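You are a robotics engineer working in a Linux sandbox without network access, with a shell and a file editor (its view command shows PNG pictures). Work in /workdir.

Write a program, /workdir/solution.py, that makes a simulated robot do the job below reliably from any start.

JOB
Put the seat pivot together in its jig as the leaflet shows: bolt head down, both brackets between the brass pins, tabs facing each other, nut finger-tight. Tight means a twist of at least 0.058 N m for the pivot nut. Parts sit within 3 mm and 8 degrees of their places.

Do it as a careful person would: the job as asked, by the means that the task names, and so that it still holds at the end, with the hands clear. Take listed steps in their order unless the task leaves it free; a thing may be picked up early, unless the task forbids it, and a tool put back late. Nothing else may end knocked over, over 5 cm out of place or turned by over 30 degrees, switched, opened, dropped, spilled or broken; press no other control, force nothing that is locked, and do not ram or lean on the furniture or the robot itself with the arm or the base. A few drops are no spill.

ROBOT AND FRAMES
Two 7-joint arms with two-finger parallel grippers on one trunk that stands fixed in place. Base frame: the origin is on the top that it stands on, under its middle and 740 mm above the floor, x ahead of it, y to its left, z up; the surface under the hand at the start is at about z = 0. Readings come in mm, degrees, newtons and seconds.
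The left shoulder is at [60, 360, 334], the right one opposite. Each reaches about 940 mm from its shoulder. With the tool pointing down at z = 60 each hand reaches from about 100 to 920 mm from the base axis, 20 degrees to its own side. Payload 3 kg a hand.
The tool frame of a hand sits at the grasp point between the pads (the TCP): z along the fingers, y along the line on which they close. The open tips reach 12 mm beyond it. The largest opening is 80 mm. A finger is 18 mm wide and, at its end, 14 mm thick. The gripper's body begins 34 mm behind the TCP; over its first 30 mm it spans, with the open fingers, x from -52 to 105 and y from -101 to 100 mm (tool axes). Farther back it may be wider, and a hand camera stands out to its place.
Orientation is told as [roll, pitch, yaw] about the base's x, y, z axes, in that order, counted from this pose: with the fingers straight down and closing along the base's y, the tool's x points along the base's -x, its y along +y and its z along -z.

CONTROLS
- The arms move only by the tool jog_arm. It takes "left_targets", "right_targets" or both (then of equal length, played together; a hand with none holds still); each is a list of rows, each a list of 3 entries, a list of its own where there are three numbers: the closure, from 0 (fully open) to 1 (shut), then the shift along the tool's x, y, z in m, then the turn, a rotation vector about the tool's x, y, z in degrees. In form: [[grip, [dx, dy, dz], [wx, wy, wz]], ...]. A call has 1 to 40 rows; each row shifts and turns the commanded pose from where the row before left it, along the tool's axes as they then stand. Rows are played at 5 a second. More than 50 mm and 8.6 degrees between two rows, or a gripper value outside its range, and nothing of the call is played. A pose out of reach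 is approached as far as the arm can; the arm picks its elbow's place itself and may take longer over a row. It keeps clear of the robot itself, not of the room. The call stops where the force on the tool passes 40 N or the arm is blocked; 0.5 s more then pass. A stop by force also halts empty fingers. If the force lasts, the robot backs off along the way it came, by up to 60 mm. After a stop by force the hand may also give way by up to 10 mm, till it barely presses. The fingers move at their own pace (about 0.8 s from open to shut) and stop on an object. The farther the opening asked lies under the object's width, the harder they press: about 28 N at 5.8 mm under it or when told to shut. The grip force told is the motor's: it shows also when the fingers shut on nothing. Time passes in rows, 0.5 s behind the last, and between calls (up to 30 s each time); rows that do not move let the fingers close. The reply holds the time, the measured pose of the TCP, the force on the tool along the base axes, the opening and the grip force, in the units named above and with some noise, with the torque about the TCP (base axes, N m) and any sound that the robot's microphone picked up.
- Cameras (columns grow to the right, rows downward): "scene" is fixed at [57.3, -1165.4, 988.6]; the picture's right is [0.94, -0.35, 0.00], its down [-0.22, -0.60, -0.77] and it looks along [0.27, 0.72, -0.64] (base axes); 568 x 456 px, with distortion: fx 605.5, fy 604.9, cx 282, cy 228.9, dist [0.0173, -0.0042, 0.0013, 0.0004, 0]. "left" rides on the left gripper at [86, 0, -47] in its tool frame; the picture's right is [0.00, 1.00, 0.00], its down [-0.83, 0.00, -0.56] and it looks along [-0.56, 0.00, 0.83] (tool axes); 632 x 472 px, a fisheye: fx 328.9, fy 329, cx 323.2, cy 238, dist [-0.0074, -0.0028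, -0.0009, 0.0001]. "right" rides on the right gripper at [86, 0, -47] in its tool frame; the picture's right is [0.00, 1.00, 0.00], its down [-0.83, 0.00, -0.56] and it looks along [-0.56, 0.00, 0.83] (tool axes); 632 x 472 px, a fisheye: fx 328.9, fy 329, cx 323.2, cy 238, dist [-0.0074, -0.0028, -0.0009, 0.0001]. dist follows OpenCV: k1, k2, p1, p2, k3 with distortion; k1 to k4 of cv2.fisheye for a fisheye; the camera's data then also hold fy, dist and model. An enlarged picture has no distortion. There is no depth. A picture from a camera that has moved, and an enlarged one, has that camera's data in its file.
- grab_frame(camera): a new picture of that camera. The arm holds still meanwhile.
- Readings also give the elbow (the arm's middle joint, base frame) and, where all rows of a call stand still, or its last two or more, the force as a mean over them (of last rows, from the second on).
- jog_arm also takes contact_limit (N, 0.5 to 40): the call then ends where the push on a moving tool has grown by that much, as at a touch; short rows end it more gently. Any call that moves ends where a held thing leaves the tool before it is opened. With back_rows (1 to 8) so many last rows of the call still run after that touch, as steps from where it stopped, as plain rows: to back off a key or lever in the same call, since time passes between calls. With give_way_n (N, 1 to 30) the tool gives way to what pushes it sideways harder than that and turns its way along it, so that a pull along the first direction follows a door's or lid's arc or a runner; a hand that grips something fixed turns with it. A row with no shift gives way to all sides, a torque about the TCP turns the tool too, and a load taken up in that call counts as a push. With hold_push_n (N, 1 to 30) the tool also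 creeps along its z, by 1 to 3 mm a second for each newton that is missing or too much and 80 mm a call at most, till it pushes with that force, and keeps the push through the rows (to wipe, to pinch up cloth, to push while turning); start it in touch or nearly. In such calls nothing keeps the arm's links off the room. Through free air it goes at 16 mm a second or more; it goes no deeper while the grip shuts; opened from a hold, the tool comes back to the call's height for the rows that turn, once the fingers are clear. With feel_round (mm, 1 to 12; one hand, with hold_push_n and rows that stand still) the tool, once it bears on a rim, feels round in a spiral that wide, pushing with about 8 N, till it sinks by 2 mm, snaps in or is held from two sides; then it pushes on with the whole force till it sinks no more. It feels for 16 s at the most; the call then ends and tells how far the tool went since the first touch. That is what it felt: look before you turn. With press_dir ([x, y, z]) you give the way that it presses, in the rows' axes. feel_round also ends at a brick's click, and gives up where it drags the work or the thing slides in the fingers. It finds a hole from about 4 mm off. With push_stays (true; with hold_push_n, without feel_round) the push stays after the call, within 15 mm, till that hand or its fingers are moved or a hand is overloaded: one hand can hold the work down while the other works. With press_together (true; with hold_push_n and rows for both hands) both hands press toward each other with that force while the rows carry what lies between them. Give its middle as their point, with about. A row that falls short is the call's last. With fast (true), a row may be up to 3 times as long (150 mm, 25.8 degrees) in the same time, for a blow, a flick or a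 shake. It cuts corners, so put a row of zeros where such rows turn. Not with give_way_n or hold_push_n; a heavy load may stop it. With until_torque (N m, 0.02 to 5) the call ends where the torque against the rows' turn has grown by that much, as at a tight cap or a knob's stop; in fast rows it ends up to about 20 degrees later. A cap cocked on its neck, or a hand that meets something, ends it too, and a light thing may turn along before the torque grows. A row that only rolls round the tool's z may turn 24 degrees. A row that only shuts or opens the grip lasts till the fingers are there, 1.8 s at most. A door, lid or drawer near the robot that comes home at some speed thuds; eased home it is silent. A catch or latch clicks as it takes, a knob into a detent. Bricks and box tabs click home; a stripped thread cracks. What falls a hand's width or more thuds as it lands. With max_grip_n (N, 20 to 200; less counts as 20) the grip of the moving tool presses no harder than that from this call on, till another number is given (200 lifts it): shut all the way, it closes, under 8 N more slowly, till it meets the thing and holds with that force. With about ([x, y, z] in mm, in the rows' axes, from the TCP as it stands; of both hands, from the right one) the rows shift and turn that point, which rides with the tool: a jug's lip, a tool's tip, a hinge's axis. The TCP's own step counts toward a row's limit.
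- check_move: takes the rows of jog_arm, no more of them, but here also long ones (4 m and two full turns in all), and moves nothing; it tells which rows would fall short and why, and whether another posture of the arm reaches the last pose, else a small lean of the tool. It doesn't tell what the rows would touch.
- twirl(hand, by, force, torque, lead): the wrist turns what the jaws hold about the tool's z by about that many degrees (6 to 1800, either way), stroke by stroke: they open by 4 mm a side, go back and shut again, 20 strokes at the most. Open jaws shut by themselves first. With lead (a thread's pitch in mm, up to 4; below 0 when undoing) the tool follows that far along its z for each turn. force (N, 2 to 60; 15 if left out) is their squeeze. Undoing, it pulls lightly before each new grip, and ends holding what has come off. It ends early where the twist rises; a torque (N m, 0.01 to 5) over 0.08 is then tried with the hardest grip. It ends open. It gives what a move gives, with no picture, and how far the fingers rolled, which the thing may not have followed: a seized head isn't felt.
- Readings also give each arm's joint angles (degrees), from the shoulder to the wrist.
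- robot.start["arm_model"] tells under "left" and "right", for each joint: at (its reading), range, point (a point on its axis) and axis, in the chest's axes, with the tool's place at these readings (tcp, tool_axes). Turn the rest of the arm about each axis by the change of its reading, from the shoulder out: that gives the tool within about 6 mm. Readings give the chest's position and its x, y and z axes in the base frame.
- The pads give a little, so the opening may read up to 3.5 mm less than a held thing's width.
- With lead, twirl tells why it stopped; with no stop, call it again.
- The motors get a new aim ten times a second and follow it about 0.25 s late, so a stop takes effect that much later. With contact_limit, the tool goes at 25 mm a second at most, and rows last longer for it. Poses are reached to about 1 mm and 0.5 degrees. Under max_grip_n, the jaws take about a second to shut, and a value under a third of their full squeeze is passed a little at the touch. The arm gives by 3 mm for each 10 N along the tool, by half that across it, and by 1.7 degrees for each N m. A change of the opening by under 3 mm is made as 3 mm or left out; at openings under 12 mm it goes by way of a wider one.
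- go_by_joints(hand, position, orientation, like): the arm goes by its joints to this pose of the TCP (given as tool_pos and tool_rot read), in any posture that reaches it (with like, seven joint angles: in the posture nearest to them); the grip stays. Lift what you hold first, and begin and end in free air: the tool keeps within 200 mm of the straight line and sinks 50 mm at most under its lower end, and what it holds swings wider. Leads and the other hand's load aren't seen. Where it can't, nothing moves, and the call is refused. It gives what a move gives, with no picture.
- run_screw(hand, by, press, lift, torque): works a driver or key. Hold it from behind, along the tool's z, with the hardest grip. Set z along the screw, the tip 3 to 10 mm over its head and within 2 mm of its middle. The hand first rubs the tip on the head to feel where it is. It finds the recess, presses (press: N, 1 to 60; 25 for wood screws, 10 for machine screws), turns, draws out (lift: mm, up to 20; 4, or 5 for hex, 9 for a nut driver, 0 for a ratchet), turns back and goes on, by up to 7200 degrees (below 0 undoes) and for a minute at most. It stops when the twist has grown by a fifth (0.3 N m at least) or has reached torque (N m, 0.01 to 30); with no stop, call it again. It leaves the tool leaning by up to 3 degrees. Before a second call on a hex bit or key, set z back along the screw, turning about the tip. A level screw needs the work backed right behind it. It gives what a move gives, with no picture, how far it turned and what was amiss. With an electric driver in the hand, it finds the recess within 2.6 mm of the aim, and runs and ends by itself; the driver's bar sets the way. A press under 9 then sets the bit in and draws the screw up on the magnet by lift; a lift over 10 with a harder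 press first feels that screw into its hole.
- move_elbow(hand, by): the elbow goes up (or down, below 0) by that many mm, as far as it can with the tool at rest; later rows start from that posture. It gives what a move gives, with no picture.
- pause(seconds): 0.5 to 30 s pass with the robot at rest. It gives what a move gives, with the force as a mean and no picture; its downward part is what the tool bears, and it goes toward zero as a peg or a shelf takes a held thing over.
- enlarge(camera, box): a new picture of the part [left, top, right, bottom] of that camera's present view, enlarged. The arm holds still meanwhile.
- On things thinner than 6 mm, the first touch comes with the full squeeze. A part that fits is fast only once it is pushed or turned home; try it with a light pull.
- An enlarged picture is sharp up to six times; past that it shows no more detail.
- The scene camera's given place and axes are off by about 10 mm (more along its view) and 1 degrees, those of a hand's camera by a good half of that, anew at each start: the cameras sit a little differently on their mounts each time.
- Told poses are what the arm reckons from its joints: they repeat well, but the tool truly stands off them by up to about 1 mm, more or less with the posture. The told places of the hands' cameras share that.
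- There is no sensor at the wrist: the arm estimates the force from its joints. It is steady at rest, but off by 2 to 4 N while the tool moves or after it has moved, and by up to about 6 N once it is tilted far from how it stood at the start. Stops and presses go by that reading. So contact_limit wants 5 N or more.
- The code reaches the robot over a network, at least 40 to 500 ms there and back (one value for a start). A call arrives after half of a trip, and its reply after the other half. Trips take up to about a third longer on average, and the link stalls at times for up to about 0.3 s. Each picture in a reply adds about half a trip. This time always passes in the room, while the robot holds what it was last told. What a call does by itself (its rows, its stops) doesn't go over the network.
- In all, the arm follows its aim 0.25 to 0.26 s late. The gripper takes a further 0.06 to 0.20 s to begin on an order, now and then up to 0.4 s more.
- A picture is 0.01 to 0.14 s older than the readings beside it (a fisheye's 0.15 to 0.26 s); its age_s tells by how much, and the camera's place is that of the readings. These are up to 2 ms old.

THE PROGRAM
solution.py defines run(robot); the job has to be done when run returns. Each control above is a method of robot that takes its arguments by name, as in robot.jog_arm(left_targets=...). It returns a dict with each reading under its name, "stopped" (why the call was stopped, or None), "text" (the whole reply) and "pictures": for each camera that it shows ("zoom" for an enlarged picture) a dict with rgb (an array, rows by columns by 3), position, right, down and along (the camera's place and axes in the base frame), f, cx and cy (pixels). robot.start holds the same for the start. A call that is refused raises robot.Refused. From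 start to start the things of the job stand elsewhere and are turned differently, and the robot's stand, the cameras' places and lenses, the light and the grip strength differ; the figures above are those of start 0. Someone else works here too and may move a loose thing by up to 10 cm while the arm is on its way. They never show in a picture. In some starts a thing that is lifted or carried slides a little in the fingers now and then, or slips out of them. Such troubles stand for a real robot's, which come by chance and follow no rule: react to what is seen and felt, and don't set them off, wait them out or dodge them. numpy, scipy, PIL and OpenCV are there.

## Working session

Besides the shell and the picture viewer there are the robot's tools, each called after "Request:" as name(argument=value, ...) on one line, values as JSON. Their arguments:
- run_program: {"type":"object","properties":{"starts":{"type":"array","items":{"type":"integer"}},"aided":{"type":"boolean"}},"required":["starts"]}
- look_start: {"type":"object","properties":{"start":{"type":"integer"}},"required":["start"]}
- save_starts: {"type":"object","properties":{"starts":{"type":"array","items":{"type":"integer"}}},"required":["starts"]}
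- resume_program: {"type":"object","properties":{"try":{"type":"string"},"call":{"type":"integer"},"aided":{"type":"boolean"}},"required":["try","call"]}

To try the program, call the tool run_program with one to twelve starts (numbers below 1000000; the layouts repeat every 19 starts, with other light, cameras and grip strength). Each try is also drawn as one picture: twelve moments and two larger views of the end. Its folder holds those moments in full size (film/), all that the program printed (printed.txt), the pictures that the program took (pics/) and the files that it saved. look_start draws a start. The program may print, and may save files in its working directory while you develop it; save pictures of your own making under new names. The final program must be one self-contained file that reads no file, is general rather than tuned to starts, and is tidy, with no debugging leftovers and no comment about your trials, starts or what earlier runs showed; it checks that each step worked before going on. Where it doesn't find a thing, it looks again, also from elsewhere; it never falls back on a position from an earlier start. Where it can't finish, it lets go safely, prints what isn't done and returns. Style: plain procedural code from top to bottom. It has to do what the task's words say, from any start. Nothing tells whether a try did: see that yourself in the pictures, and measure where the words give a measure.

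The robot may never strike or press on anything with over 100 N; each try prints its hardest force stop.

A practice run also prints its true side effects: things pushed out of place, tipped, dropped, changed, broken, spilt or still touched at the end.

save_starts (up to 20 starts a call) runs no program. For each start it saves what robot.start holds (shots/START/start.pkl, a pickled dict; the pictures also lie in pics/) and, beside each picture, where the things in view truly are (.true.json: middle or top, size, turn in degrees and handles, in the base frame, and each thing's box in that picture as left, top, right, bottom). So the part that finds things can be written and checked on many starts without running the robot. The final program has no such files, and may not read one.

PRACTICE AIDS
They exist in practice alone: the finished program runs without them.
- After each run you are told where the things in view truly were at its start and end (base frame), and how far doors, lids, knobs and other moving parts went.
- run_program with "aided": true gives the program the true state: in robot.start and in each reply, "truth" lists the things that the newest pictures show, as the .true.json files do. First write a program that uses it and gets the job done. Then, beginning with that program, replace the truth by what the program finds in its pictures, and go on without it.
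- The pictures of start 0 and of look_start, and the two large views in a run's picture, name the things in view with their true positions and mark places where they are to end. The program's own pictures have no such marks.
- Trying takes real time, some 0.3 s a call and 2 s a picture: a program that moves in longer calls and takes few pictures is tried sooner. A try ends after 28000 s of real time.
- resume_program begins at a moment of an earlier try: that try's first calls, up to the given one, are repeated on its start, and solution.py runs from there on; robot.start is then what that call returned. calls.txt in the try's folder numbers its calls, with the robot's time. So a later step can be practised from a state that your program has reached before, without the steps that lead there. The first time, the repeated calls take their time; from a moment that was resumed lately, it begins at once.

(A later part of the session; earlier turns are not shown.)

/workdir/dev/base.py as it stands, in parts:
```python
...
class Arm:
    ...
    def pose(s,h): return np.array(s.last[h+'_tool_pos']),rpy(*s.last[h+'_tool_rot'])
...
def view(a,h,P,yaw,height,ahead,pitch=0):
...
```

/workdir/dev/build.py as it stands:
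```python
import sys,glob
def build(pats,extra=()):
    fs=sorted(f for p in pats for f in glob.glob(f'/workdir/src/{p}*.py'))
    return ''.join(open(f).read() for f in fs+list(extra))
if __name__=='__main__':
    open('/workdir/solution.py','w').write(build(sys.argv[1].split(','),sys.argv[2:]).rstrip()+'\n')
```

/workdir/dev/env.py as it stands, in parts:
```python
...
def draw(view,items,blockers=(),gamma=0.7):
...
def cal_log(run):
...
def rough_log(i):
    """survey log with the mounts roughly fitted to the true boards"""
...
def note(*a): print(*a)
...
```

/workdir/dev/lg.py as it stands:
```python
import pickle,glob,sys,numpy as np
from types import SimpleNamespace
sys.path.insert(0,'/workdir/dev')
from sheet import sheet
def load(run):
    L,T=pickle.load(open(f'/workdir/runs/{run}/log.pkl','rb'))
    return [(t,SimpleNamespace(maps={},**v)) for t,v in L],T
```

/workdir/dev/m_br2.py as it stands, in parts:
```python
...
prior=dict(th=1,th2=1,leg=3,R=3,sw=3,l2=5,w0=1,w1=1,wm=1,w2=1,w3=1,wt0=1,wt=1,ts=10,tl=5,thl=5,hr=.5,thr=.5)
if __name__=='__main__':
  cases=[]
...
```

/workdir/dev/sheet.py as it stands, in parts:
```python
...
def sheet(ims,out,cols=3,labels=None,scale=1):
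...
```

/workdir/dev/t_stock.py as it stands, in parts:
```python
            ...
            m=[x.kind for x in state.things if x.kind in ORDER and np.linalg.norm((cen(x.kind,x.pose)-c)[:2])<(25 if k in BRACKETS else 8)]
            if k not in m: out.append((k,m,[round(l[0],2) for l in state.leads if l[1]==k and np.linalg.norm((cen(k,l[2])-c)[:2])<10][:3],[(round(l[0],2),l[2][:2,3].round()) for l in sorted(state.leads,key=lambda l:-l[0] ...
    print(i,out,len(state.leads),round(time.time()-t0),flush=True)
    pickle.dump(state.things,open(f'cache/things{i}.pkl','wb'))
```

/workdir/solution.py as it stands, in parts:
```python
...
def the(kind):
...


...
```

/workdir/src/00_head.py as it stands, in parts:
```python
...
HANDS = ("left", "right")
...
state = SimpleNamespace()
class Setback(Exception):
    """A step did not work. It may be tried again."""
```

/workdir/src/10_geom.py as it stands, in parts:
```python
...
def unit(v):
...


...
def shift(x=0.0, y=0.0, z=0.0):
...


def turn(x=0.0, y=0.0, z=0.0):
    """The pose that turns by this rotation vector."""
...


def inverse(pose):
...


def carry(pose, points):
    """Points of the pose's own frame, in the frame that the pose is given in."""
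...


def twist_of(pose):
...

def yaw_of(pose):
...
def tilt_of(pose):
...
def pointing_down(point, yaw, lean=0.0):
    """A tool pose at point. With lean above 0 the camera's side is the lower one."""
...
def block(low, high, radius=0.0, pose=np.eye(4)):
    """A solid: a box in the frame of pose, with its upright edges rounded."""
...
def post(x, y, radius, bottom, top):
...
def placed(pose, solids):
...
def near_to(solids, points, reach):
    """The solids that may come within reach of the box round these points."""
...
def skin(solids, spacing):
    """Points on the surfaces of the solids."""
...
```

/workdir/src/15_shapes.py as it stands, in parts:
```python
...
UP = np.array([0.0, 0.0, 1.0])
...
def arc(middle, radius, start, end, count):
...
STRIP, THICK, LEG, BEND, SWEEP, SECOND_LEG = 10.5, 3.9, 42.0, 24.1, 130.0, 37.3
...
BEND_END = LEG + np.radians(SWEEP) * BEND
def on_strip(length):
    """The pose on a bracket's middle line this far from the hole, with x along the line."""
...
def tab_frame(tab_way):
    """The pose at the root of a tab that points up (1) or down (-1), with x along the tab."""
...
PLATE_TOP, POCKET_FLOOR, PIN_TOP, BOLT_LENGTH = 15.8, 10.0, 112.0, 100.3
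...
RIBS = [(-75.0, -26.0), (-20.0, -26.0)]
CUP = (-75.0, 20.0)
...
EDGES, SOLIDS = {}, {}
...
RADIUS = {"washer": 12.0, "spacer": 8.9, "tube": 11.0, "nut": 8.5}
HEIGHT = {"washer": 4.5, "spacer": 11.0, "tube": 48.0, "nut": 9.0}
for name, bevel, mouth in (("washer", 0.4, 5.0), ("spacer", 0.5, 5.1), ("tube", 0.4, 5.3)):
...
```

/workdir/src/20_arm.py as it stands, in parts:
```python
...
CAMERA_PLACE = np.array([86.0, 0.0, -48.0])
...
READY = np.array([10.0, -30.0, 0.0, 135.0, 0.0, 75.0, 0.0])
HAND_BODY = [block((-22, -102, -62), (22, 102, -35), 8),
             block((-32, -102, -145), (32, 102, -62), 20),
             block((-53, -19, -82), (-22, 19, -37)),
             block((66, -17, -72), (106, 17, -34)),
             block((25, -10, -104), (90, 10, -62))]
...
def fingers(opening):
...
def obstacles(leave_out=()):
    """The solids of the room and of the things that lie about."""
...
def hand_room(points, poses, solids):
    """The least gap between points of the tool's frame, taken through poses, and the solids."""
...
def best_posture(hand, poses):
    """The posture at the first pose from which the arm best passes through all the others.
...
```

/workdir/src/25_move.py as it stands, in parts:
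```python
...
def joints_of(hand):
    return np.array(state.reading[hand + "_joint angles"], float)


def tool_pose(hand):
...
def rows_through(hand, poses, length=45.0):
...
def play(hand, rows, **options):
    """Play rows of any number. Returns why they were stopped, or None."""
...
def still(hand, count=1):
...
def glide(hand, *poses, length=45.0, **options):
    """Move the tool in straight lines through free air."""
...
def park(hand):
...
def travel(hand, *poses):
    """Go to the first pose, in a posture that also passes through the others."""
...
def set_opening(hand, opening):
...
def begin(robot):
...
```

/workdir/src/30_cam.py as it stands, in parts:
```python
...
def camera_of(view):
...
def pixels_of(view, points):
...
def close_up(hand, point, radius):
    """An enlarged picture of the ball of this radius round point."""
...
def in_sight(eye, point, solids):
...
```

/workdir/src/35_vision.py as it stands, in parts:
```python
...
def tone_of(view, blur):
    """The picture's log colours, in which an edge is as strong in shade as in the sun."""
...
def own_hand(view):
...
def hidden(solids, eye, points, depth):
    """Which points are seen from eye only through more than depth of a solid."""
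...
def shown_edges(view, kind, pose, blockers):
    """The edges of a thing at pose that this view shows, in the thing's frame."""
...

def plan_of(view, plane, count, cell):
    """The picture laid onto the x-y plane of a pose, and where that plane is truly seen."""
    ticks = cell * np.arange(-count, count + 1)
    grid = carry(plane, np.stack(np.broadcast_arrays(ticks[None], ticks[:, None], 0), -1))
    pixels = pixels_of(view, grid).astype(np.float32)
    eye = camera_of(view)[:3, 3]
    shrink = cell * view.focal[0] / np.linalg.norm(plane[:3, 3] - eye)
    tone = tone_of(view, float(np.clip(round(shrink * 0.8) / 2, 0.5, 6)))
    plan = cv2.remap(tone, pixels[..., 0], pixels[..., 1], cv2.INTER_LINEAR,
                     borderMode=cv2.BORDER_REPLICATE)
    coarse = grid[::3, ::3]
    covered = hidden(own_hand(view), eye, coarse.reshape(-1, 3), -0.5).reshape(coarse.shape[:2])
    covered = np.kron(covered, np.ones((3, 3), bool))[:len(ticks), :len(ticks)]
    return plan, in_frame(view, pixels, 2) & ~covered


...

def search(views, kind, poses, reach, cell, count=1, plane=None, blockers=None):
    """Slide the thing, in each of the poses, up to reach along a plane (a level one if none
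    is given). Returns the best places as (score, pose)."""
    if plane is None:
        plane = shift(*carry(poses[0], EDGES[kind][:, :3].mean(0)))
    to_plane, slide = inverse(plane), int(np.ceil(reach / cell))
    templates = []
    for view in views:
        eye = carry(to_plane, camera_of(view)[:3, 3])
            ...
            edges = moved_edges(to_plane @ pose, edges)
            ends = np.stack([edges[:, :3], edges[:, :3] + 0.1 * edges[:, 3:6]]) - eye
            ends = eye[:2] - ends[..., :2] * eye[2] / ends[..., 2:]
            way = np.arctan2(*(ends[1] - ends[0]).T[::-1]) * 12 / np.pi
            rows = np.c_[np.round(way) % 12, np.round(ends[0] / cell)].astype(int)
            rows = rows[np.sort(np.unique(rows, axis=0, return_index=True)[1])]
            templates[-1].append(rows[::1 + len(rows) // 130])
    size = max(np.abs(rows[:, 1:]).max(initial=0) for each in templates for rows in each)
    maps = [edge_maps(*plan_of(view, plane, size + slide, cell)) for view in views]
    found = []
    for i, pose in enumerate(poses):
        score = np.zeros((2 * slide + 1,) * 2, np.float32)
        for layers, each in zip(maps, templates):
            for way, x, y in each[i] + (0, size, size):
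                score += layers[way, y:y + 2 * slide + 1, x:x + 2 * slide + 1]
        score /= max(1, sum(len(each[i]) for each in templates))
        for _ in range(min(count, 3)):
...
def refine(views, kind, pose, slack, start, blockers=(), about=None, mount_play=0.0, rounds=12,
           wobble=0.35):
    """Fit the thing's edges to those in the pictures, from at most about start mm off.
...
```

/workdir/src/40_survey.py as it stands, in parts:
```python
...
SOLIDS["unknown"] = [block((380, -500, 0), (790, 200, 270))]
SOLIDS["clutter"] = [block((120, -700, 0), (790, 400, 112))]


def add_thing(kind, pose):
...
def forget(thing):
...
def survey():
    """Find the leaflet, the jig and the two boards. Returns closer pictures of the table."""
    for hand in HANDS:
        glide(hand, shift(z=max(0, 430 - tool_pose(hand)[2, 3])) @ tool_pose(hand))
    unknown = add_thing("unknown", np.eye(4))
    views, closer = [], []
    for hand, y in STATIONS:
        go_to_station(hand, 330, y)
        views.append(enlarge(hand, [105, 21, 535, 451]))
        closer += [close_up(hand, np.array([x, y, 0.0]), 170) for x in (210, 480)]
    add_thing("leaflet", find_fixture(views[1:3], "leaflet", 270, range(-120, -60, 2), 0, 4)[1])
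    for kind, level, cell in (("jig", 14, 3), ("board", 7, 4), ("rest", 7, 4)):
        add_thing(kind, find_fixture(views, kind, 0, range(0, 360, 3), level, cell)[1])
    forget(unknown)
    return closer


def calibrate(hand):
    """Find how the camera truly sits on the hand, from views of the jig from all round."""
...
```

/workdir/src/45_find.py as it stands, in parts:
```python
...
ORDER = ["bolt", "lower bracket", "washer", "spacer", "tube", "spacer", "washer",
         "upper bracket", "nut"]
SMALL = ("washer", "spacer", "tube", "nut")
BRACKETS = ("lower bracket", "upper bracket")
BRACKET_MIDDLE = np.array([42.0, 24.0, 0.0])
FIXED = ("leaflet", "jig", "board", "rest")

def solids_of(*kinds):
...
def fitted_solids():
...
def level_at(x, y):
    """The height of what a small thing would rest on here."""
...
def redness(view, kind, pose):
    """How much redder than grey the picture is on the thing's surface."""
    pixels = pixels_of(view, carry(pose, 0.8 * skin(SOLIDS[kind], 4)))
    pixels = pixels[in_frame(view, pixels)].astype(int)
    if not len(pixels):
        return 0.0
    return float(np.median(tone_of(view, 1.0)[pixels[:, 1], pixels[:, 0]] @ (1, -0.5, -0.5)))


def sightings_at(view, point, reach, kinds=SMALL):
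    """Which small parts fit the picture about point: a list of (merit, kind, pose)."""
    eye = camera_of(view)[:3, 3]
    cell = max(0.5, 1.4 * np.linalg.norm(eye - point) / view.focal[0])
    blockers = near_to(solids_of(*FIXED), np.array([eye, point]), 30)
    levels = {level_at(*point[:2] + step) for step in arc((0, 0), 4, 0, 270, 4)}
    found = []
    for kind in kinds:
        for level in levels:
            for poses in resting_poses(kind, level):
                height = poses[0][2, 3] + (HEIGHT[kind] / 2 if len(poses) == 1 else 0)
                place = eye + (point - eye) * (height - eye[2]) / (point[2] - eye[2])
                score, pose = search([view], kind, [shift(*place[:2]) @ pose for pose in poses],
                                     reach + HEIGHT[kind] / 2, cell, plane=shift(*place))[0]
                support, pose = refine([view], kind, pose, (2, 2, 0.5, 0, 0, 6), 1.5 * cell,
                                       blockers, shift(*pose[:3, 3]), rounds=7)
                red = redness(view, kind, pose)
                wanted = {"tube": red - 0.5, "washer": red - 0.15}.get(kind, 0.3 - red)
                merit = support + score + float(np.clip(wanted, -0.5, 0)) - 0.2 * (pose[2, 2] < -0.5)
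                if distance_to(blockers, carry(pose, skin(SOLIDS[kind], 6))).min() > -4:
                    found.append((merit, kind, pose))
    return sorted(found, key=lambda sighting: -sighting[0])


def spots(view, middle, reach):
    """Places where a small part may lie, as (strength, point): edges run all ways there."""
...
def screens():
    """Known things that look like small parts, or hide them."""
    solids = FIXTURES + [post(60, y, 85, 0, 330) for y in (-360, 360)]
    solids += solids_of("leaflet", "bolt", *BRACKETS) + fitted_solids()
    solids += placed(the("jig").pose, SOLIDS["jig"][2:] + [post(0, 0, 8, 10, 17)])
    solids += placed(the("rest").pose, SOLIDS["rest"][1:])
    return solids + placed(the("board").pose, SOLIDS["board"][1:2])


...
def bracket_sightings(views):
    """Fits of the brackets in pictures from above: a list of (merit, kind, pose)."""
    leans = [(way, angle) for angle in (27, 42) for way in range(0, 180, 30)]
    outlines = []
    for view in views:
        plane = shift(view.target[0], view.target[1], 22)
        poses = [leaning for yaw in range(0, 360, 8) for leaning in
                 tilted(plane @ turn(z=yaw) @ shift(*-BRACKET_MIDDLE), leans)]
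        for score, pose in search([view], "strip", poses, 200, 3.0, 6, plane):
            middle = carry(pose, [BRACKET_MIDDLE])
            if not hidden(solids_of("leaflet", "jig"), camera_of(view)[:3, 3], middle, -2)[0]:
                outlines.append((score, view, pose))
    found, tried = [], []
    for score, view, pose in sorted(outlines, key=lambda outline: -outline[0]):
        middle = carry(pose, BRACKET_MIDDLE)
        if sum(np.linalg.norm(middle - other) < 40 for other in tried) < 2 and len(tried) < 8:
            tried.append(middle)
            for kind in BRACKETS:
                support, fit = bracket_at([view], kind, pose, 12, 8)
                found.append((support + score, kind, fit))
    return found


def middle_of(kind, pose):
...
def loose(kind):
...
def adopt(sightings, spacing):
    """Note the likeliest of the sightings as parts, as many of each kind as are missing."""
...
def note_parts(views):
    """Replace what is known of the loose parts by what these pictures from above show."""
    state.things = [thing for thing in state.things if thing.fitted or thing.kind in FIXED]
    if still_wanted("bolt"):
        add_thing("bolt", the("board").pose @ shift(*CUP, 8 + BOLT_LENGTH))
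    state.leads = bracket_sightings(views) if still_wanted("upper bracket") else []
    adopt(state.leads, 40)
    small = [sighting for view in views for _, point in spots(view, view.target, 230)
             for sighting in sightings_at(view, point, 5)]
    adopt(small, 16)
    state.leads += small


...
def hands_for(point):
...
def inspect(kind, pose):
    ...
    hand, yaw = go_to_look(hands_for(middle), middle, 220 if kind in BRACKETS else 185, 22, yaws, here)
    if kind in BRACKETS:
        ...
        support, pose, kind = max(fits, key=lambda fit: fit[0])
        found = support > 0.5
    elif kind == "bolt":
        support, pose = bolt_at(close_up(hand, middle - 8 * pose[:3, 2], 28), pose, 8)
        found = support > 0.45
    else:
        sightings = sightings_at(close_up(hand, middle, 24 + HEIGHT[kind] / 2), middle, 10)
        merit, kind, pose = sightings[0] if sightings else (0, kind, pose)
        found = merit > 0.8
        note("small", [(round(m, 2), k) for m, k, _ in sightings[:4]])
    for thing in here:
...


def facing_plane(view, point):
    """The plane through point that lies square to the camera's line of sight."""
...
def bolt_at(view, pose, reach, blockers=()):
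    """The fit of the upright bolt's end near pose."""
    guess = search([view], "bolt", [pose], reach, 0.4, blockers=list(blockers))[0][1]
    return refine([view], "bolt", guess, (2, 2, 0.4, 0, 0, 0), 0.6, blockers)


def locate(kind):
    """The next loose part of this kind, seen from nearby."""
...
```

```bash
cd /workdir; python3 - <<'E'
s=open('src/35_vision.py').read()
s=s.replace("def plan_of(view, plane, count, cell):","def plan_of(view, plane, count, cell, screens=()):")
s=s.replace('''    covered = hidden(own_hand(view), eye, coarse.reshape(-1, 3), -0.5).reshape(coarse.shape[:2])
    covered = np.kron(covered, np.ones((3, 3), bool))[:len(ticks), :len(ticks)]''','''    covered = hidden(own_hand(view) + list(screens), eye, coarse.reshape(-1, 3), -0.5)
    covered = np.kron(covered.reshape(coarse.shape[:2]), np.ones((3, 3), bool))
    covered = covered[:len(ticks), :len(ticks)]''')
s=s.replace("plane=None, blockers=None):","plane=None, blockers=None, screens=()):")
s=s.replace("plan_of(view, plane, size + slide, cell))","plan_of(view, plane, size + slide, cell, screens))")
open('src/35_vision.py','w').write(s)
s=open('src/45_find.py').read()
s=s.replace('''        for score, pose in search([view], "strip", poses, 200, 3.0, 6, plane):
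            middle = carry(pose, [BRACKET_MIDDLE])
            if not hidden(solids_of("leaflet", "jig"), camera_of(view)[:3, 3], middle, -2)[0]:
                outlines.append((score, view, pose))
''','''        outlines += [(score, view, pose) for score, pose in search(
            [view], "strip", poses, 200, 3.0, 40, plane, screens=solids_of("leaflet") + ARM_FEET)]
''')
s=s.replace("for yaw in range(0, 360, 8) for leaning","for yaw in range(0, 360, 6) for leaning")
s=s.replace("len(tried) < 8","len(tried) < 12")
s=s.replace("FIXTURES + [post(60, y, 85, 0, 330) for y in (-360, 360)]","FIXTURES + ARM_FEET")
s=s.replace('FIXED = (','ARM_FEET = [block((-90, y - 100, 0), (135, y + 100, 330), 50) for y in (-360, 360)]\nFIXED = (')
s=s.replace("float(np.median(tone_of(view, 1.0)[pixels[:, 1], pixels[:, 0]] @ (1, -0.5, -0.5)))","np.percentile(tone_of(view, 1.0)[pixels[:, 1], pixels[:, 0]] @ (1, -0.5, -0.5), 65)")
s=s.replace('''{"tube": red - 0.5, "washer": red - 0.15}.get(kind, 0.3 - red)
                merit = support + score + float(np.clip(wanted, -0.5, 0)) - 0.2 * (pose[2, 2] < -0.5)
''','''{"tube": red - 0.5, "washer": red - 0.35}.get(kind, 0.25 - red)
                odd = (pose[2, 2] < -0.5) + (on_rib != (kind == "washer"))
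                merit = float(support + score + np.clip(2 * wanted, -0.5, 0) - 0.2 * odd)
''')
s=s.replace('''    found = []
    for kind in kinds:''','''    on_rib = np.linalg.norm(carry(inverse(the("board").pose), point)[:2] - RIBS, axis=1).min() < 20
    found = []
    for kind in kinds:''')
s=s.replace('''    small = [sighting for view in views for _, point in spots(view, view.target, 230)
             for sighting in sightings_at(view, point, 5)]
    adopt(small, 16)
    state.leads += small
''','''    small = [(camera_of(view)[:3, 3], sighting) for view in views
             for _, point in spots(view, view.target, 230)
             for sighting in sightings_at(view, point, 5)]
    adopt([sighting for _, sighting in small if sighting[1] == "tube"], 16)
    small = [(merit, kind, pose) for eye, (merit, kind, pose) in small if merit > 0.7 and (
        kind == "tube" or not hidden(solids_of("tube"), eye, pose[None, :3, 3], -2)[0])]
    adopt(small, 16)
    state.leads += small
''')
open('src/45_find.py','w').write(s)
E
cd dev; sed -i 's/\[(round(l\[0\],2),l\[2\]\[:2,3\].round()) for l in sorted(state.leads,key=lambda l:-l\[0\]) if l\[1\]==k\]\[:5\]/[(round(l[0],2),l[2][:2,3].round().tolist()) for l in sorted(state.leads,key=lambda l:-l[0]) if l[1]==k][:4]/' t_stock.py
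(python3 t_stock.py 0 1 2 3 4 5 6 7 8 > /tmp/a.txt & python3 t_stock.py 9 10 11 12 13 14 15 16 17 18 >/tmp/b.txt; wait; cat /tmp/a.txt /tmp/b.txt)
```

```text
0 [('upper bracket', [], [], [(1.33, [374.0, -327.0]), (1.26, [376.0, -330.0]), (0.75, [550.0, -401.0]), (0.72, [381.0, -170.0])])] 60 37
1 [] 58 34
2 [] 57 37
3 [] 60 30
4 [] 87 39
5 [] 57 43
6 [('spacer', [], [0.81, 0.87], [(1.2, [501.0, 147.0]), (1.11, [502.0, 147.0]), (0.93, [260.0, -44.0]), (0.87, [430.0, -295.0])])] 87 49
7 [] 67 38
8 [] 55 36
9 [('spacer', [], [1.07, 0.9], [(1.27, [447.0, -44.0]), (1.11, [544.0, -236.0]), (1.07, [449.0, 75.0]), (0.98, [367.0, 27.0])])] 56 31
10 [] 65 30
11 [] 81 40
12 [] 51 37
13 [] 87 37
14 [] 64 42
15 [] 63 45
16 [] 84 44
17 [] 56 34
18 [] 58 28
```

```bash
cd /workdir; sed -i 's/for angle in (27, 42) for way in range(0, 180, 30)\]/for angle, first in ((22, 0), (36, 22)) for way in range(first, 360, 45)]/' src/45_find.py
cat > src/50_grasp.py <<'E'
# ---------------------------------------------------------------- choosing a grasp
#
# A hold is (drawback, pose of the tool in the part's frame, width between the fingers).

TABLE = [block((-300, -1200, -50), (1200, 1200, 0))]
HOVER = 20.0
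SPARE = 9.0


def holds_on(kind):
    """The ways to hold a part, the best first."""
    holds = []

    def add(drawback, frame, width, leans, depths, offsets=(0,)):
        for lean in leans:
            for rank, depth in enumerate(depths):
                for offset in offsets:
                    tool = frame @ pointing_down((0, 0, 0), 0, lean) @ shift(offset, 0, -depth)
                    holds.append((drawback + abs(lean) / 25 + 0.5 * rank + abs(offset) / 5,
                                  tool, width))

    if kind == "bolt":
        add(0, shift(z=-16) @ turn(z=0), 8.0, (0, -20, -45), (0,))
        add(2, shift(z=-16), 8.0, (-70,), (0, 6, 9))
    elif kind == "nut":
        add(0, shift(z=1), 13.0, (0,), (9.2,), (0, 3, -3))
    elif kind in BRACKETS:
        for way in (0, 180):
            for length in (BEND_END + 12, BEND_END + 19, BEND_END + 26, 18, 24, 31, 50, 60, 70, 80):
                drawback = 1.0 if LEG < length < BEND_END else 0.3
                add(drawback, on_strip(length) @ turn(z=way), 2 * STRIP,
                    (0, 15, -15, -30, -45), (4, 7, 9.5, 11))
            tab = tab_frame(1 if kind == "lower bracket" else -1)
            for length in (9, 14):
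                frame = on_strip(BEND_END + SECOND_LEG) @ turn(z=way)
                frame[:3, 3] = carry(tab, (length, 0, 0))
                add(0.2, frame, 2 * STRIP, (0, 10, 20, -10, -20, -30, -45), (0, 5))
    else:
        top, width = shift(z=HEIGHT[kind] / 2), 2 * RADIUS[kind]
        if kind == "tube":
            add(0, top @ shift(z=-7), width, (0, 15, -15, -30, -45), (0, 4))
            add(0, top @ shift(z=-14), width, (-70, -80), (2.5, 5), (0, 7))
        else:
            depths = (4, 7, 9.5, 11.2) if kind == "washer" else (7.9, 9, 10.5)
            add(0, np.eye(4), width, (0, 15, -15, -30, -45), depths, (0, 4, -4))
            add(0, np.eye(4), width, (-70, -80), (5, 7, 9), (0, 4, -4, 7, -7))
    return sorted(holds, key=lambda hold: hold[0])


def look_alikes(kind, pose):
    """The poses in which the part would look the same as at pose."""
    if kind in BRACKETS:
        return [pose]
    if kind == "nut":
        return [pose @ turn(z=yaw) for yaw in range(30, 390, 60)]
    if tilt_of(pose) > 5:
        pose = pose @ turn(z=-np.degrees(np.arctan2(pose[2, 0], pose[2, 1])) + 90)
    flips = (0,) if kind == "bolt" else (0, 180)
    return [pose @ turn(x=flip) @ turn(z=yaw) for flip in flips for yaw in range(0, 360, 15)]


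def seat_of(kind):
    """Where the part belongs, on what is in the jig so far."""
    jig = the("jig").pose
    if kind == "bolt":
        return jig @ shift(z=POCKET_FLOOR + BOLT_LENGTH)
    below = sum(HEIGHT[thing.kind] for thing in state.things if thing.fitted and thing.kind != "bolt")
    return jig @ shift(z=PLATE_TOP + below + HEIGHT[kind] / 2)


def entry_height(kind):
    """How far above its seat the part is when it first meets the pocket or the bolt."""
    if kind == "bolt":
        return PLATE_TOP - POCKET_FLOOR
    return POCKET_FLOOR + BOLT_LENGTH - seat_of(kind)[2, 3] + HEIGHT[kind] / 2


def hand_skin(opening):
    return np.vstack([skin(fingers(opening), 3.5), skin(HAND_BODY, 9)])


def backed_off(tool, distance):
    """The tool drawn back along the steepest line that keeps between the fingers."""
    way = unit(UP - tool[:3, 1] * tool[2, 1])
    return shift(*distance * way) @ tool


def ways_to_take(thing, hold, width):
    """A list of (drawback, poses from above the part to lifted), for one hold."""
    points, solids = hand_skin(width + SPARE), obstacles([thing]) + TABLE
    itself = placed(thing.pose, SOLIDS[thing.kind])
    ways = []
    for pose in look_alikes(thing.kind, thing.pose):
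        tool = pose @ hold
        lean = 180 - tilt_of(tool)
        if lean > 55 or hand_room(points, [tool], solids) < 1.0:
            continue
        room = hand_room(points, [backed_off(tool, d) for d in (6, 14, 26, 45)], solids)
        if room > 1.2 and hand_room(points, [backed_off(tool, d) for d in (0, 12, 25)], itself) > 1:
            ways.append((2.5 * max(0, 1 - room / 7) + (lean / 40) ** 2,
                         [backed_off(tool, 50), tool, shift(z=45) @ tool]))
    return sorted(ways, key=lambda way: way[0])


def ways_to_put(kind, hold, width, seats=None):
    """A list of (drawback, poses from above the jig to where the part is let go)."""
    seat, entry = seat_of(kind), entry_height(kind)
    points, solids = hand_skin(width + 8), obstacles() + TABLE
    may_drop = kind in ("washer", "spacer", "tube")
    ways = []
    for pose in seats or look_alikes(kind, seat):
        tool = pose @ hold
        if tilt_of(tool) < 95:
            continue
        heights = np.r_[np.arange(entry + HOVER, 0, -5), 0]
        rooms = np.array([hand_room(points, [shift(z=z) @ tool], solids) for z in heights])
        free = np.minimum.accumulate(rooms + np.where(heights < 3, 1.5, 0)) > 2.5
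        if not (free[-1] or may_drop and (heights[free] < entry - 12).any()):
            continue
        drop = heights[free][-1]
        hover = shift(z=heights[0]) @ tool
        target = carry(seat, (0, 0, entry - HEIGHT[kind] / 2)) if kind != "bolt" else carry(
            seat, (0, 0, entry - BOLT_LENGTH))
        hides = not in_sight(carry(hover, CAMERA_PLACE), target, solids_of("jig"))
        tight = max(0, 1 - rooms[heights > drop + 9].min() / 10)
        ways.append((drop / 25 + 2 * hides + 2 * tight, [hover, shift(z=drop) @ tool]))
    return sorted(ways, key=lambda way: way[0])


def easiest(hand, ways, bound=np.inf):
    """The way that has the least drawback for this arm: (drawback, poses)."""
    best = (np.inf, None)
    here = tool_pose(hand)
    ranked = sorted((drawback + np.linalg.norm(twist_of(inverse(turn(y=180)) @ poses[0])) / 400, i)
                    for i, (drawback, poses) in enumerate(ways))
    for drawback, i in ranked:
        if drawback + 1.0 > min(best[0], bound):
            break
        cost = drawback + best_posture(hand, ways[i][1])[0]
        if cost < best[0]:
            best = (cost, ways[i][1])
    return best


def plan_grasp(thing):
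    """The hand, poses and width for a grasp with which the part can also be put in place."""
    best = (np.inf, None, None, None)
    for drawback, hold, width in holds_on(thing.kind):
        if drawback + 2.0 > best[0]:
            break
        takes = ways_to_take(thing, hold, width)
        if not takes or drawback + takes[0][0] + 2.0 > best[0]:
            continue
        puts = ways_to_put(thing.kind, hold, width)
        if not puts:
            continue
        for hand in hands_for(thing.pose[:3, 3]):
            take, poses = easiest(hand, takes, best[0] - drawback - puts[0][0] - 1.0)
            if poses is not None:
                total = drawback + take + easiest(hand, puts, best[0] - drawback - take)[0]
                if total < best[0]:
                    best = (total, hand, poses, width)
    if best[1] is None:
        raise Setback("there is no way to grasp the %s" % thing.kind)
    note("grasp cost", best[0])
    return best[1:]


E
sed -i 's/^HEIGHT = {"washer": 4.5, "spacer": 11.0, "tube": 48.0, "nut": 9.0}/HEIGHT = {"washer": 4.5, "spacer": 11.0, "tube": 48.0, "nut": 9.0,\n          "lower bracket": 4.0, "upper bracket": 4.0}/; s/^BRACKETS.*//' src/15_shapes.py
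cd dev; cat > t_plan.py <<'E'
from env import *
import env; env.note=lambda *a:LAST.append(a[1]); LAST=[]
def truth_things(i):
    L,T=rough_log(i); th=pickle.load(open(f'cache/things{i}.pkl','rb')); state.things=[t for t in th if t.kind in FIXED+BRACKETS+('bolt',)]
    for t in T:
        k=t['name'].split()[-1]
        if k in SMALL:
            c=t['centre']; lev=level_at(*c[:2]); lying=t['tilt']>45
            if lying:
                m=[x for x in th if x.kind==k and np.linalg.norm(x.pose[:2,3]-c[:2])<8]; a=np.degrees(np.arctan2(*m[0].pose[1::-1,2])) if m else yaw_of(the('board').pose)
                add_thing(k,shift(*c[:2],RADIUS[k])@turn(z=a)@turn(y=90))
            else: add_thing(k,shift(*c[:2],lev+HEIGHT[k]/2)@turn(z=t['yaw']))
    for h in HANDS: state.reading[h+'_joint angles']=READY
if __name__=='__main__':
  for i in map(int,sys.argv[1:]):
    truth_things(i); out=[]; t0=time.time()
    for k in ORDER:
        if not loose(k): out.append('-'); add_thing(k,seat_of(k)).fitted=True; continue
        t=loose(k)[0]; t1=time.time()
        try:
            h,poses,w=plan_grasp(t); G=inverse(t.pose)@poses[1]
            out.append('%s:%s%.1f/%d%s'%(k[:2],h[0],LAST[-1],180-tilt_of(poses[1]),G[:3,3].round().astype(int).tolist() if k in BRACKETS else '')+('(%ds)'%(time.time()-t1) if time.time()-t1>8 else ''))
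        except Setback as e: out.append(k[:2]+':NONE')
        t.pose=seat_of(k); t.fitted=True
    print(i,' '.join(out).replace(', ',','),round(time.time()-t0),flush=True)
E
python3 t_stock.py 0 & python3 t_plan.py 3 6; wait
```

```text
3 bo:l1.4/0 lo:r3.6/10[33,72,13] wa:r3.1/0 sp:r4.0/0(15s) tu:l0.8/0 sp:l1.1/0 wa:l1.4/0 up:r2.5/1[34,72,-8] nu:l0.8/0 32
0 [] 58 43
6 bo:l1.3/0 lo:r2.0/9[33,72,13] wa:r3.1/0 sp:r7.2/19(24s) tu:NONE sp:l1.5/0 wa:l2.0/0 up:NONE nu:l0.8/0 38
```

```bash
cd /workdir; cat > src/60_job.py <<'E'
# ---------------------------------------------------------------- picking up

def press(hand, goal, step, limit=6.0):
    """Move slowly to goal. Returns whether something was met on the way."""
    return bool(play(hand, rows_through(hand, [goal], step) + still(hand), contact_limit=limit))


def cell_for(view, point):
    return max(0.35, 2 * np.linalg.norm(camera_of(view)[:3, 3] - point) / view.focal[0])


def look_before_grasp(hand, thing):
    """Measure the part once more from just above it. Returns the change of its pose."""
    kind, pose = thing.kind, thing.pose
    middle = middle_of(kind, pose)
    if kind in BRACKETS:
        view, slack = close_up(hand, middle, 70), (1.5, 1.5, 0.7, 0.5, 0.5, 1)
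    else:
        view, slack = close_up(hand, middle, 36 if kind == "tube" else 22), (2, 2, 0.3, 0, 0, 3)
    blockers = near_to(obstacles([thing]), np.array([middle, camera_of(view)[:3, 3]]), 50)
    cell = cell_for(view, middle)
    guess = search([view], kind, [pose], 5, cell, plane=shift(*middle), blockers=blockers)[0][1]
    support, thing.pose = refine([view], kind, guess, slack, 1.5 * cell, blockers,
                                 shift(*middle_of(kind, guess)))
    note("before grasp", kind, support, middle_of(kind, thing.pose) - middle, view=view, items=[(kind, thing.pose)])
    if support < 0.42:
        thing.pose = pose
        raise Setback("the %s is no longer where it was" % kind)
    return thing.pose @ inverse(pose)


def check_grip(hand):
    held = state.held[hand]
    gap = state.reading[hand + "_finger_gap"]
    if not held.width - 5 < gap < held.width + 2.5:
        raise Setback("the fingers do not hold the %s (opening %.1f mm)" % (held.kind, gap))


def look_at_held(hand):
    """Measure how the part sits between the fingers."""
    check_grip(hand)
    held, tool = state.held[hand], tool_pose(hand)
    kind, pose = held.kind, tool @ held.pose
    pinch = tool @ shift(*held.pinch)
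    if kind == "bolt":
        middle, radius = carry(pose, (0, 0, -40)), 62
    else:
        middle, radius = middle_of(kind, pose), {"tube": 36}.get(kind, 70 if kind in BRACKETS else 22)
    views = [close_up(hand, middle, radius)]
    cell = cell_for(views[0], middle)
    poses = [pinch @ turn(y=angle) @ inverse(pinch) @ pose for angle in range(-12, 13, 2)]
    guess = search(views, kind, poses, 7, cell, plane=facing_plane(views[0], middle), blockers=[])[0][1]
    slack = (2, 0.5, 2, 1.5, 4, 2)
    fits = [refine(views, kind, each, slack, 2 * cell, about=pinch) for each in (pose, guess)]
    support, pose = fits[int(fits[1][0] > fits[0][0] + 0.02)]
    if kind == "bolt":
        head = carry(pose, (0, 0, 3 - BOLT_LENGTH))
        views.append(close_up(hand, head, 16))
        poses = [pose @ turn(z=yaw) for yaw in range(-30, 30, 3)]
        pose = search(views[1:], kind, poses, 1.5, 0.25, plane=facing_plane(views[1], head), blockers=[])[0][1]
        support, pose = refine(views, kind, pose, (0.5, 0.5, 1, 0.3, 0.3, 3), 0.4, wobble=0)
    elif kind in BRACKETS:
        views.append(close_up(hand, pose[:3, 3], 24))
        support, pose = refine(views, kind, pose, (1, 1, 1, 1, 1, 1), 0.4, wobble=0)
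    change = inverse(tool @ held.pose) @ pose
    note("held", kind, support, change[:3, 3], twist_of(change), state.reading[hand + "_finger_gap"], view=views[-1], items=[(kind, pose)])
    if support < 0.35:
        raise Setback("the %s cannot be made out between the fingers" % kind)
    held.pose = inverse(tool) @ pose


def pick_up(kind):
    """Find the next part of this kind and lift it. Returns the hand that holds it."""
    thing = locate(kind)
    hand, poses, width = plan_grasp(thing)
    set_opening(hand, width + SPARE)
    travel(hand, *poses)
    play(hand, still(hand))
    grasp = look_before_grasp(hand, thing) @ poses[1]
    glide(hand, backed_off(grasp, 30), length=15)
    for distance, step in ((8, 5), (3, 2.5), (0, 1.5)):
        if press(hand, backed_off(grasp, distance), step) and distance:
            raise Setback("the fingers met something above the %s" % kind)
    note("at grasp", (inverse(grasp) @ tool_pose(hand))[:3, 3])
    tool = tool_pose(hand)
    state.grip[hand] = 1.0
    play(hand, still(hand, 3))
    pose = inverse(tool) @ thing.pose
    points = carry(pose, skin(SOLIDS[kind], 2))
    pinched = points[(np.abs(points - (0, 0, 1)) < (9, width, 11)).all(1)]
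    middle = (pinched.min(0) + pinched.max(0)) / 2
    forget(thing)
    state.held[hand] = SimpleNamespace(kind=kind, width=width, pinch=middle * (1, 0, 1),
                                       pose=shift(y=-middle[1]) @ pose)
    check_grip(hand)
    glide(hand, shift(z=45) @ tool, length=9)
    look_at_held(hand)
    return hand


# ---------------------------------------------------------------- putting in place

def nearest_alike(kind, seat, pose):
    """Of the poses in which the part sits in its seat, the one that is nearest to pose."""
    if kind in BRACKETS:
        return seat
    period = 60 if kind == "bolt" else 1
    flips = (0, 180) if kind in ("washer", "spacer", "tube") else (0,)
    return min((seat @ turn(z=yaw) @ turn(x=flip) for yaw in range(0, 360, period) for flip in flips),
               key=lambda each: np.linalg.norm(twist_of(inverse(each) @ pose)))


def look_at_jig(hand):
    """Measure the jig, and the bolt in it, as this hand now sees them. Returns the bolt's tip."""
    jig, held = the("jig"), state.held[hand]
    carried = [] if held is None else placed(tool_pose(hand) @ held.pose, SOLIDS[held.kind])
    view = close_up(hand, carry(jig.pose, (18, 8, 45)), 85)
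    support, pose = refine([view], "jig", jig.pose, (1.5, 1.5, 1, 0, 0, 0.15), 1.2,
                           carried + fitted_solids())
    note("jig", support, pose[:3, 3], yaw_of(pose), view=view, items=[("jig", pose)])
    if support < 0.35:
        raise Setback("the jig cannot be made out")
    jig.pose = pose
    tip = seat_of("bolt")
    if held is not None and held.kind == "bolt":
        view = close_up(hand, carry(pose, (0, 0, PLATE_TOP)), 18)
        support, jig.pose = refine([view], "jig", pose, (0.3, 0.3, 0, 0, 0, 0), 0.4, carried)
        note("pocket", support, jig.pose[:3, 3], view=view, items=[("jig", jig.pose)])
        return seat_of("bolt")
    others = [solid for thing in state.things if thing.fitted and thing.kind != "bolt"
              for solid in placed(thing.pose, SOLIDS[thing.kind])]
    view = close_up(hand, tip[:3, 3] - 4 * UP, 18)
    support, pose = bolt_at(view, tip, 4, carried + others + solids_of("jig"))
    note("tip", support, pose[:3, 3] - tip[:3, 3], view=view, items=[("bolt", pose)])
    if support < 0.35:
        raise Setback("the bolt's tip cannot be made out")
    return pose


def aim_at_seat(hand):
    """From above the jig: the tool's poses for the part to meet the bolt, and to be seated."""
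    held = state.held[hand]
    look_at_held(hand)
    tip = look_at_jig(hand)
    seat = nearest_alike(held.kind, seat_of(held.kind), tool_pose(hand) @ held.pose)
    seated = seat @ inverse(held.pose)
    offset = (tip - seat_of("bolt"))[:2, 3]
    return shift(*offset, entry_height(held.kind)) @ seated, seated


def height_over(hand, pose):
    return tool_pose(hand)[2, 3] - pose[2, 3]


def feel_way_in(hand, entry, offset):
    """Lower the part to its entry and a little beyond. Returns whether it went in."""
    entry = shift(*offset) @ entry
    for height, step in ((9, 4), (4.5, 2), (1.5, 1.2)):
        if press(hand, shift(z=height) @ entry, step):
            break
    else:
        note("at entry", tool_pose(hand)[:3, 3] - entry[:3, 3], twist_of(inverse(entry) @ tool_pose(hand)))
        press(hand, shift(z=-5) @ entry, 1.0)
    note("went to", tool_pose(hand)[:3, 3] - entry[:3, 3], state.reading[hand + "_wrist_force"])
    return height_over(hand, entry) < -3


def let_go(hand):
    held = state.held[hand]
    set_opening(hand, held.width + 8)
    state.held[hand] = None


def put_in_place(hand):
    """Carry the held part to the jig and set it on its seat."""
    held = state.held[hand]
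    kind = held.kind
    seats = [seat_of(kind) @ turn(z=yaw) for yaw in range(0, 360, 60)] if kind == "bolt" else None
    poses = easiest(hand, ways_to_put(kind, inverse(held.pose), held.width, seats))[1]
    if poses is None:
        raise Setback("the %s cannot be put in place as it is held" % kind)
    drop = poses[1][2, 3] - poses[0][2, 3] + entry_height(kind) + HOVER
    travel(hand, *poses)
    play(hand, still(hand))
    for offset in [(0, 0), (0, 0)] + list(arc((0, 0), 0.6, 0, 300, 6)):
        entry, seated = aim_at_seat(hand)
        glide(hand, shift(z=HOVER - 4) @ entry)
        if kind == "nut":
            press(hand, shift(z=4) @ entry, 2)
            press(hand, shift(z=-4) @ entry, 0.8)
            note("nut at", tool_pose(hand)[:3, 3] - entry[:3, 3], state.reading[hand + "_wrist_force"])
            for i in range(3):
                reply = command("twirl", hand=hand, by=1080, force=15, torque=0.07, lead=1.25)
                note(reply["text"])
            break
        if feel_way_in(hand, entry, offset):
            if height_over(hand, seated) > drop + 4:
                press(hand, shift(z=drop + 3) @ seated, 4, 10)
            met = press(hand, shift(z=drop or -2) @ seated, 1.0)
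            note("seated", met, drop, tool_pose(hand)[:3, 3] - seated[:3, 3], state.reading[hand + "_wrist_force"])
            break
        glide(hand, shift(z=HOVER) @ entry, length=6)
    else:
        raise Setback("the %s does not go in" % kind)
    let_go(hand)
    add_thing(kind, seat_of(kind)).fitted = True
    glide(hand, shift(z=HOVER + 10) @ entry, length=12)
    look_at_jig(hand)


def run(robot):
    begin(robot)
    views = survey()
    clutter = add_thing("clutter", np.eye(4))
    for hand in HANDS:
        calibrate(hand)
    forget(clutter)
    note_parts(views)
    for kind in ORDER:
        put_in_place(pick_up(kind))
    for hand in HANDS:
        park(hand)
E
cat > dev/dbg.py <<'E'


import pickle,time,os,traceback,sys
LOG=[]; CALLS=[0]; T0=time.time()
np.set_printoptions(precision=2,suppress=True,linewidth=170)
def _fmt(a): return '%.2f'%a if isinstance(a,float) else str(a)
def _draw(view,items):
    im=(255*(view.rgb/255.)**.7).astype(np.uint8).copy()
    for j,(kind,pose) in enumerate(items):
        e=shown_edges(view,kind,pose,[])
        for u in pixels_of(view,carry(pose,e[:,:3])): cv2.circle(im,(int(u[0]*16),int(u[1]*16)),14,[(0,255,0),(255,0,255)][j%2],-1,cv2.LINE_AA,4)
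    return im
def note(*a,view=None,items=()):
    tag=''
    if view is not None:
        os.makedirs('n',exist_ok=True); n=len(LOG); LOG.append(1); tag='[%d]'%n
        cv2.imwrite('n/%03d.jpg'%n,_draw(view,items)[...,::-1])
        pickle.dump(({k:x for k,x in vars(view).items() if k!='maps'},items,dict(state.mount),[vars(t) for t in state.things],a),open('n/%03d.pkl'%n,'wb'))
    open('notes.txt','a').write(' '.join(['c%d %.0fs'%(CALLS[0],state.reading['clock']),tag]+[_fmt(x) for x in a])+'\n')
_print=print
def print(*a): note('PRINT',*a); _print(*a)
_command=command
def command(name,**a):
    CALLS[0]+=1; r=_command(name,**a)
    if r.get('stopped') and name!='twirl' and 'contact_limit' not in a: note('STOPPED',name,r['stopped'])
    return r
def _snap(tag):
    pickle.dump({k:v for k,v in vars(state).items() if k not in('robot','reading')}|{'reading':{k:v for k,v in state.reading.items() if k!='pictures'}},open('state_%d.pkl'%CALLS[0],'wb')); note('=====',tag,'cpu %.0f real %.0f'%(time.process_time(),time.time()-T0))
_pick_up=pick_up
def pick_up(kind): _snap('pick '+kind); return _pick_up(kind)
_put_in_place=put_in_place
def put_in_place(hand): _snap('put '+hand); return _put_in_place(hand)
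_run=run
def run(robot):
    try: _run(robot)
    except Exception: note(traceback.format_exc()[-900:]); _print('CRASH')
    note('END cpu %.0f real %.0f'%(time.process_time(),time.time()-T0))
E
cat > dev/pics.py <<'E'
import sys,glob,numpy as np
from PIL import Image
sys.path.insert(0,'/workdir/dev'); from sheet import sheet
d=sorted(glob.glob('/workdir/runs/%s'%sys.argv[1]))[-1]; ids=[int(x) for x in sys.argv[2:]]
n=len(ids); sheet([np.array(Image.open(f'{d}/n/{i:03d}.jpg').resize((632,632))) for i in ids],'/workdir/v/a.png',min(n,3 if n<7 else 4),labels=ids,scale=1 if n<3 else .7 if n<7 else .55)
E
python3 dev/build.py 0,1,2,3,4,5,6 dev/dbg.py
```

```text
(no output)
```

Request:
run_program(starts=[3])

```text
start 3: the program ran to its end; ended at 33 s after 26 calls; force stops 0; side effects: none; picture: runs/010_start3/film.png
truly, at the start (base frame, mm): pivot bolt middle [335.0, 134.0, 58.0], turned -87.0 degrees; lower hinge bracket middle [318.0, -361.0, 36.0], turned -105.0 degrees; leather pivot washer middle [289.0, 132.0, 18.0], turned -87.0 degrees; pivot spacer middle [312.0, -254.0, 6.0], turned 118.0 degrees; pivot tube middle [509.0, 130.0, 24.0], turned 135.0 degrees; pivot spacer middle [470.0, 135.0, 6.0], turned 179.0 degrees; leather pivot washer middle [292.0, 77.0, 18.0], turned -87.0 degrees; upper hinge bracket middle [283.0, -486.0, 31.0], turned -105.0 degrees; pivot nut middle [441.0, 12.0, 5.0], turned -9.0 degrees; leaflet middle [591.0, -241.0, 133.0], turned -95.0 degrees; hardware board middle [319.0, 58.0, 15.0], turned -87.0 degrees
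truly, at the end (base frame, mm): pivot bolt middle [335.0, 134.0, 58.0], turned -87.0 degrees; lower hinge bracket middle [318.0, -361.0, 36.0], turned -105.0 degrees; leather pivot washer middle [289.0, 132.0, 18.0], turned -87.0 degrees; pivot spacer middle [312.0, -254.0, 6.0], turned 118.0 degrees; pivot tube middle [509.0, 130.0, 24.0], turned 135.0 degrees; pivot spacer middle [470.0, 135.0, 6.0], turned 179.0 degrees; leather pivot washer middle [292.0, 77.0, 18.0], turned -87.0 degrees; upper hinge bracket middle [283.0, -486.0, 31.0], turned -105.0 degrees; pivot nut middle [441.0, 12.0, 5.0], turned -9.0 degrees; bracket rest middle [290.0, -425.0, 21.0], turned -105.0 degrees
Leaving out a view of the jig: no place to look from
Leaving out a view of the jig: no place to look from
Leaving out a view of the jig: no place to look from
Leaving out a view of the jig: no place to look from
Leaving out a view of the jig: no place to look from
CRASH
```

```bash
cd /workdir; python3 - <<'E'
s=open('src/60_job.py').read()
s=s.replace('''    clutter = add_thing("clutter", np.eye(4))
''','').replace("    forget(clutter)\n","")
open('src/60_job.py','w').write(s)
s=open('src/40_survey.py').read()
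s=s.replace('''SOLIDS["clutter"] = [block((120, -700, 0), (790, 400, 112))]\n''','')
s=s.replace("    forget(unknown)\n",'''    forget(unknown)
    add_thing("bolt", the("board").pose @ shift(*CUP, 8 + BOLT_LENGTH))
''')
open('src/40_survey.py','w').write(s)
E
python3 dev/build.py 0,1,2,3,4,5,6 dev/dbg.py
```

```text
(no output)
```

Request:
run_program(starts=[3], aided=true)

```text
start 3: the program ran to its end; ended at 320 s after 139 calls; force stops 0; side effects: none; picture: runs/011_start3/film.png
truly, at the start (base frame, mm): pivot bolt middle [335.0, 134.0, 58.0], turned -87.0 degrees; lower hinge bracket middle [318.0, -361.0, 36.0], turned -105.0 degrees; leather pivot washer middle [289.0, 132.0, 18.0], turned -87.0 degrees; pivot spacer middle [312.0, -254.0, 6.0], turned 118.0 degrees; pivot tube middle [509.0, 130.0, 24.0], turned 135.0 degrees; pivot spacer middle [470.0, 135.0, 6.0], turned 179.0 degrees; leather pivot washer middle [292.0, 77.0, 18.0], turned -87.0 degrees; upper hinge bracket middle [283.0, -486.0, 31.0], turned -105.0 degrees; pivot nut middle [441.0, 12.0, 5.0], turned -9.0 degrees; leaflet middle [591.0, -241.0, 133.0], turned -95.0 degrees; hardware board middle [319.0, 58.0, 15.0], turned -87.0 degrees
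truly, at the end (base frame, mm): pivot bolt middle [335.0, 134.0, 58.0], turned -87.0 degrees; lower hinge bracket middle [318.0, -361.0, 36.0], turned -105.0 degrees; leather pivot washer middle [289.0, 132.0, 18.0], turned -87.0 degrees; pivot spacer middle [312.0, -254.0, 6.0], turned 118.0 degrees; pivot tube middle [509.0, 130.0, 24.0], turned 135.0 degrees; pivot spacer middle [470.0, 135.0, 6.0], turned 179.0 degrees; leather pivot washer middle [292.0, 77.0, 18.0], turned -87.0 degrees; upper hinge bracket middle [283.0, -486.0, 31.0], turned -105.0 degrees; pivot nut middle [441.0, 12.0, 5.0], turned -9.0 degrees; hardware board middle [319.0, 58.0, 15.0], turned -87.0 degrees
Looking for the bolt again
Looking for the bolt again
Looking for the bolt again
CRASH
```

```bash
cd /workdir; cat runs/011_start3/notes.txt
```

```text
c69 105s  ===== pick bolt cpu 35 real 117
c74 142s  PRINT Looking for the bolt again
c96 201s  PRINT Looking for the bolt again
c117 261s  PRINT Looking for the bolt again
c139 319s  Traceback (most recent call last):
  File "solution.py", line 1759, in run
    try: _run(robot)
         ~~~~^^^^^^^
  File "solution.py", line 1722, in run
    put_in_place(pick_up(kind))
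                 ~~~~~~~^^^^^^
  File "solution.py", line 1754, in pick_up
    def pick_up(kind): _snap('pick '+kind); return _pick_up(kind)
                                                   ~~~~~~~~^^^^^^
  File "solution.py", line 1578, in pick_up
    thing = locate(kind)
  File "solution.py", line 1334, in locate
    raise Setback("the %s was not found" % kind)
<run_path>.Setback: the bolt was not found

c139 319s  END cpu 139 real 366
```

```bash
cd /workdir; sed -i 's/guess = search(\[view\], "bolt", \[pose\], reach, 0.4, blockers=list(blockers))\[0\]\[1\]/guess = search([view], "bolt", [pose], reach, 0.4, plane=pose, blockers=list(blockers))[0][1]/' src/45_find.py
python3 - <<'E'
s=open('/workdir/src/45_find.py').read()
s=s.replace('''        support, pose = bolt_at(close_up(hand, middle - 8 * pose[:3, 2], 28), pose, 8)
''','''        view = close_up(hand, middle - 8 * pose[:3, 2], 28)
        support, pose = bolt_at(view, pose, 8)
        note("bolt", support, pose[:3, 3], view=view, items=[(kind, pose)])
''')
s=s.replace('''        sightings = sightings_at(close_up(hand, middle, 24 + HEIGHT[kind] / 2), middle, 10)
''','''        view = close_up(hand, middle, 24 + HEIGHT[kind] / 2)
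        sightings = sightings_at(view, middle, 10)
''')
s=s.replace('''for m, k, _ in sightings[:4]])''','''for m, k, _ in sightings[:4]], pose[:3, 3], view=view, items=[(kind, pose)])''')
s=s.replace('''        found = support > 0.5
''','''        found = support > 0.5
        note(kind, [round(fit[0], 2) for fit in fits], pose[:3, 3], tilt_of(pose), view=views[1], items=[(kind, pose)])
''')
open('/workdir/src/45_find.py','w').write(s)
E
cd dev; python3 -c "
from env import *
L,T=cal_log('009_start3'); V=[v for t,v in L if t=='bolt'][3:]
for v in V: s,p=bolt_at(v,shift(335,134,108.3),8); print(s,p[:3,3])
"; ls ../runs/011_start3/pics | sed -n 28,40p
```

```text
0.2873416244983673 [342.5 133.5 108.6]
0.5915253162384033 [334.7 133.6 108.4]
030_zoom.png
031_zoom.json
031_zoom.png
038_zoom.json
038_zoom.png
042_zoom.json
042_zoom.png
045_zoom.json
045_zoom.png
053_zoom.json
053_zoom.png
063_zoom.json
063_zoom.png
```

```bash
cd /workdir/dev; ls ../runs/011_start3/pics | sed -n 41,48p | tr '\n' ' '; python3 -c "
from env import *
from PIL import Image
L,T=cal_log('009_start3'); V=[v for t,v in L if t=='bolt'][3:]
import glob
f=sorted(glob.glob('../runs/011_start3/pics/07*_zoom.png'))[0]
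sheet([draw(V[0],[('bolt',shift(334.7,133.6,108.4))]),np.array(Image.open(f).convert('RGB'))],'../v/a.png',2,scale=.7)"
```

```text
071_zoom.json 071_zoom.png 075_zoom.json 075_zoom.png 079_zoom.json 079_zoom.png 082_zoom.json 082_zoom.png 
```

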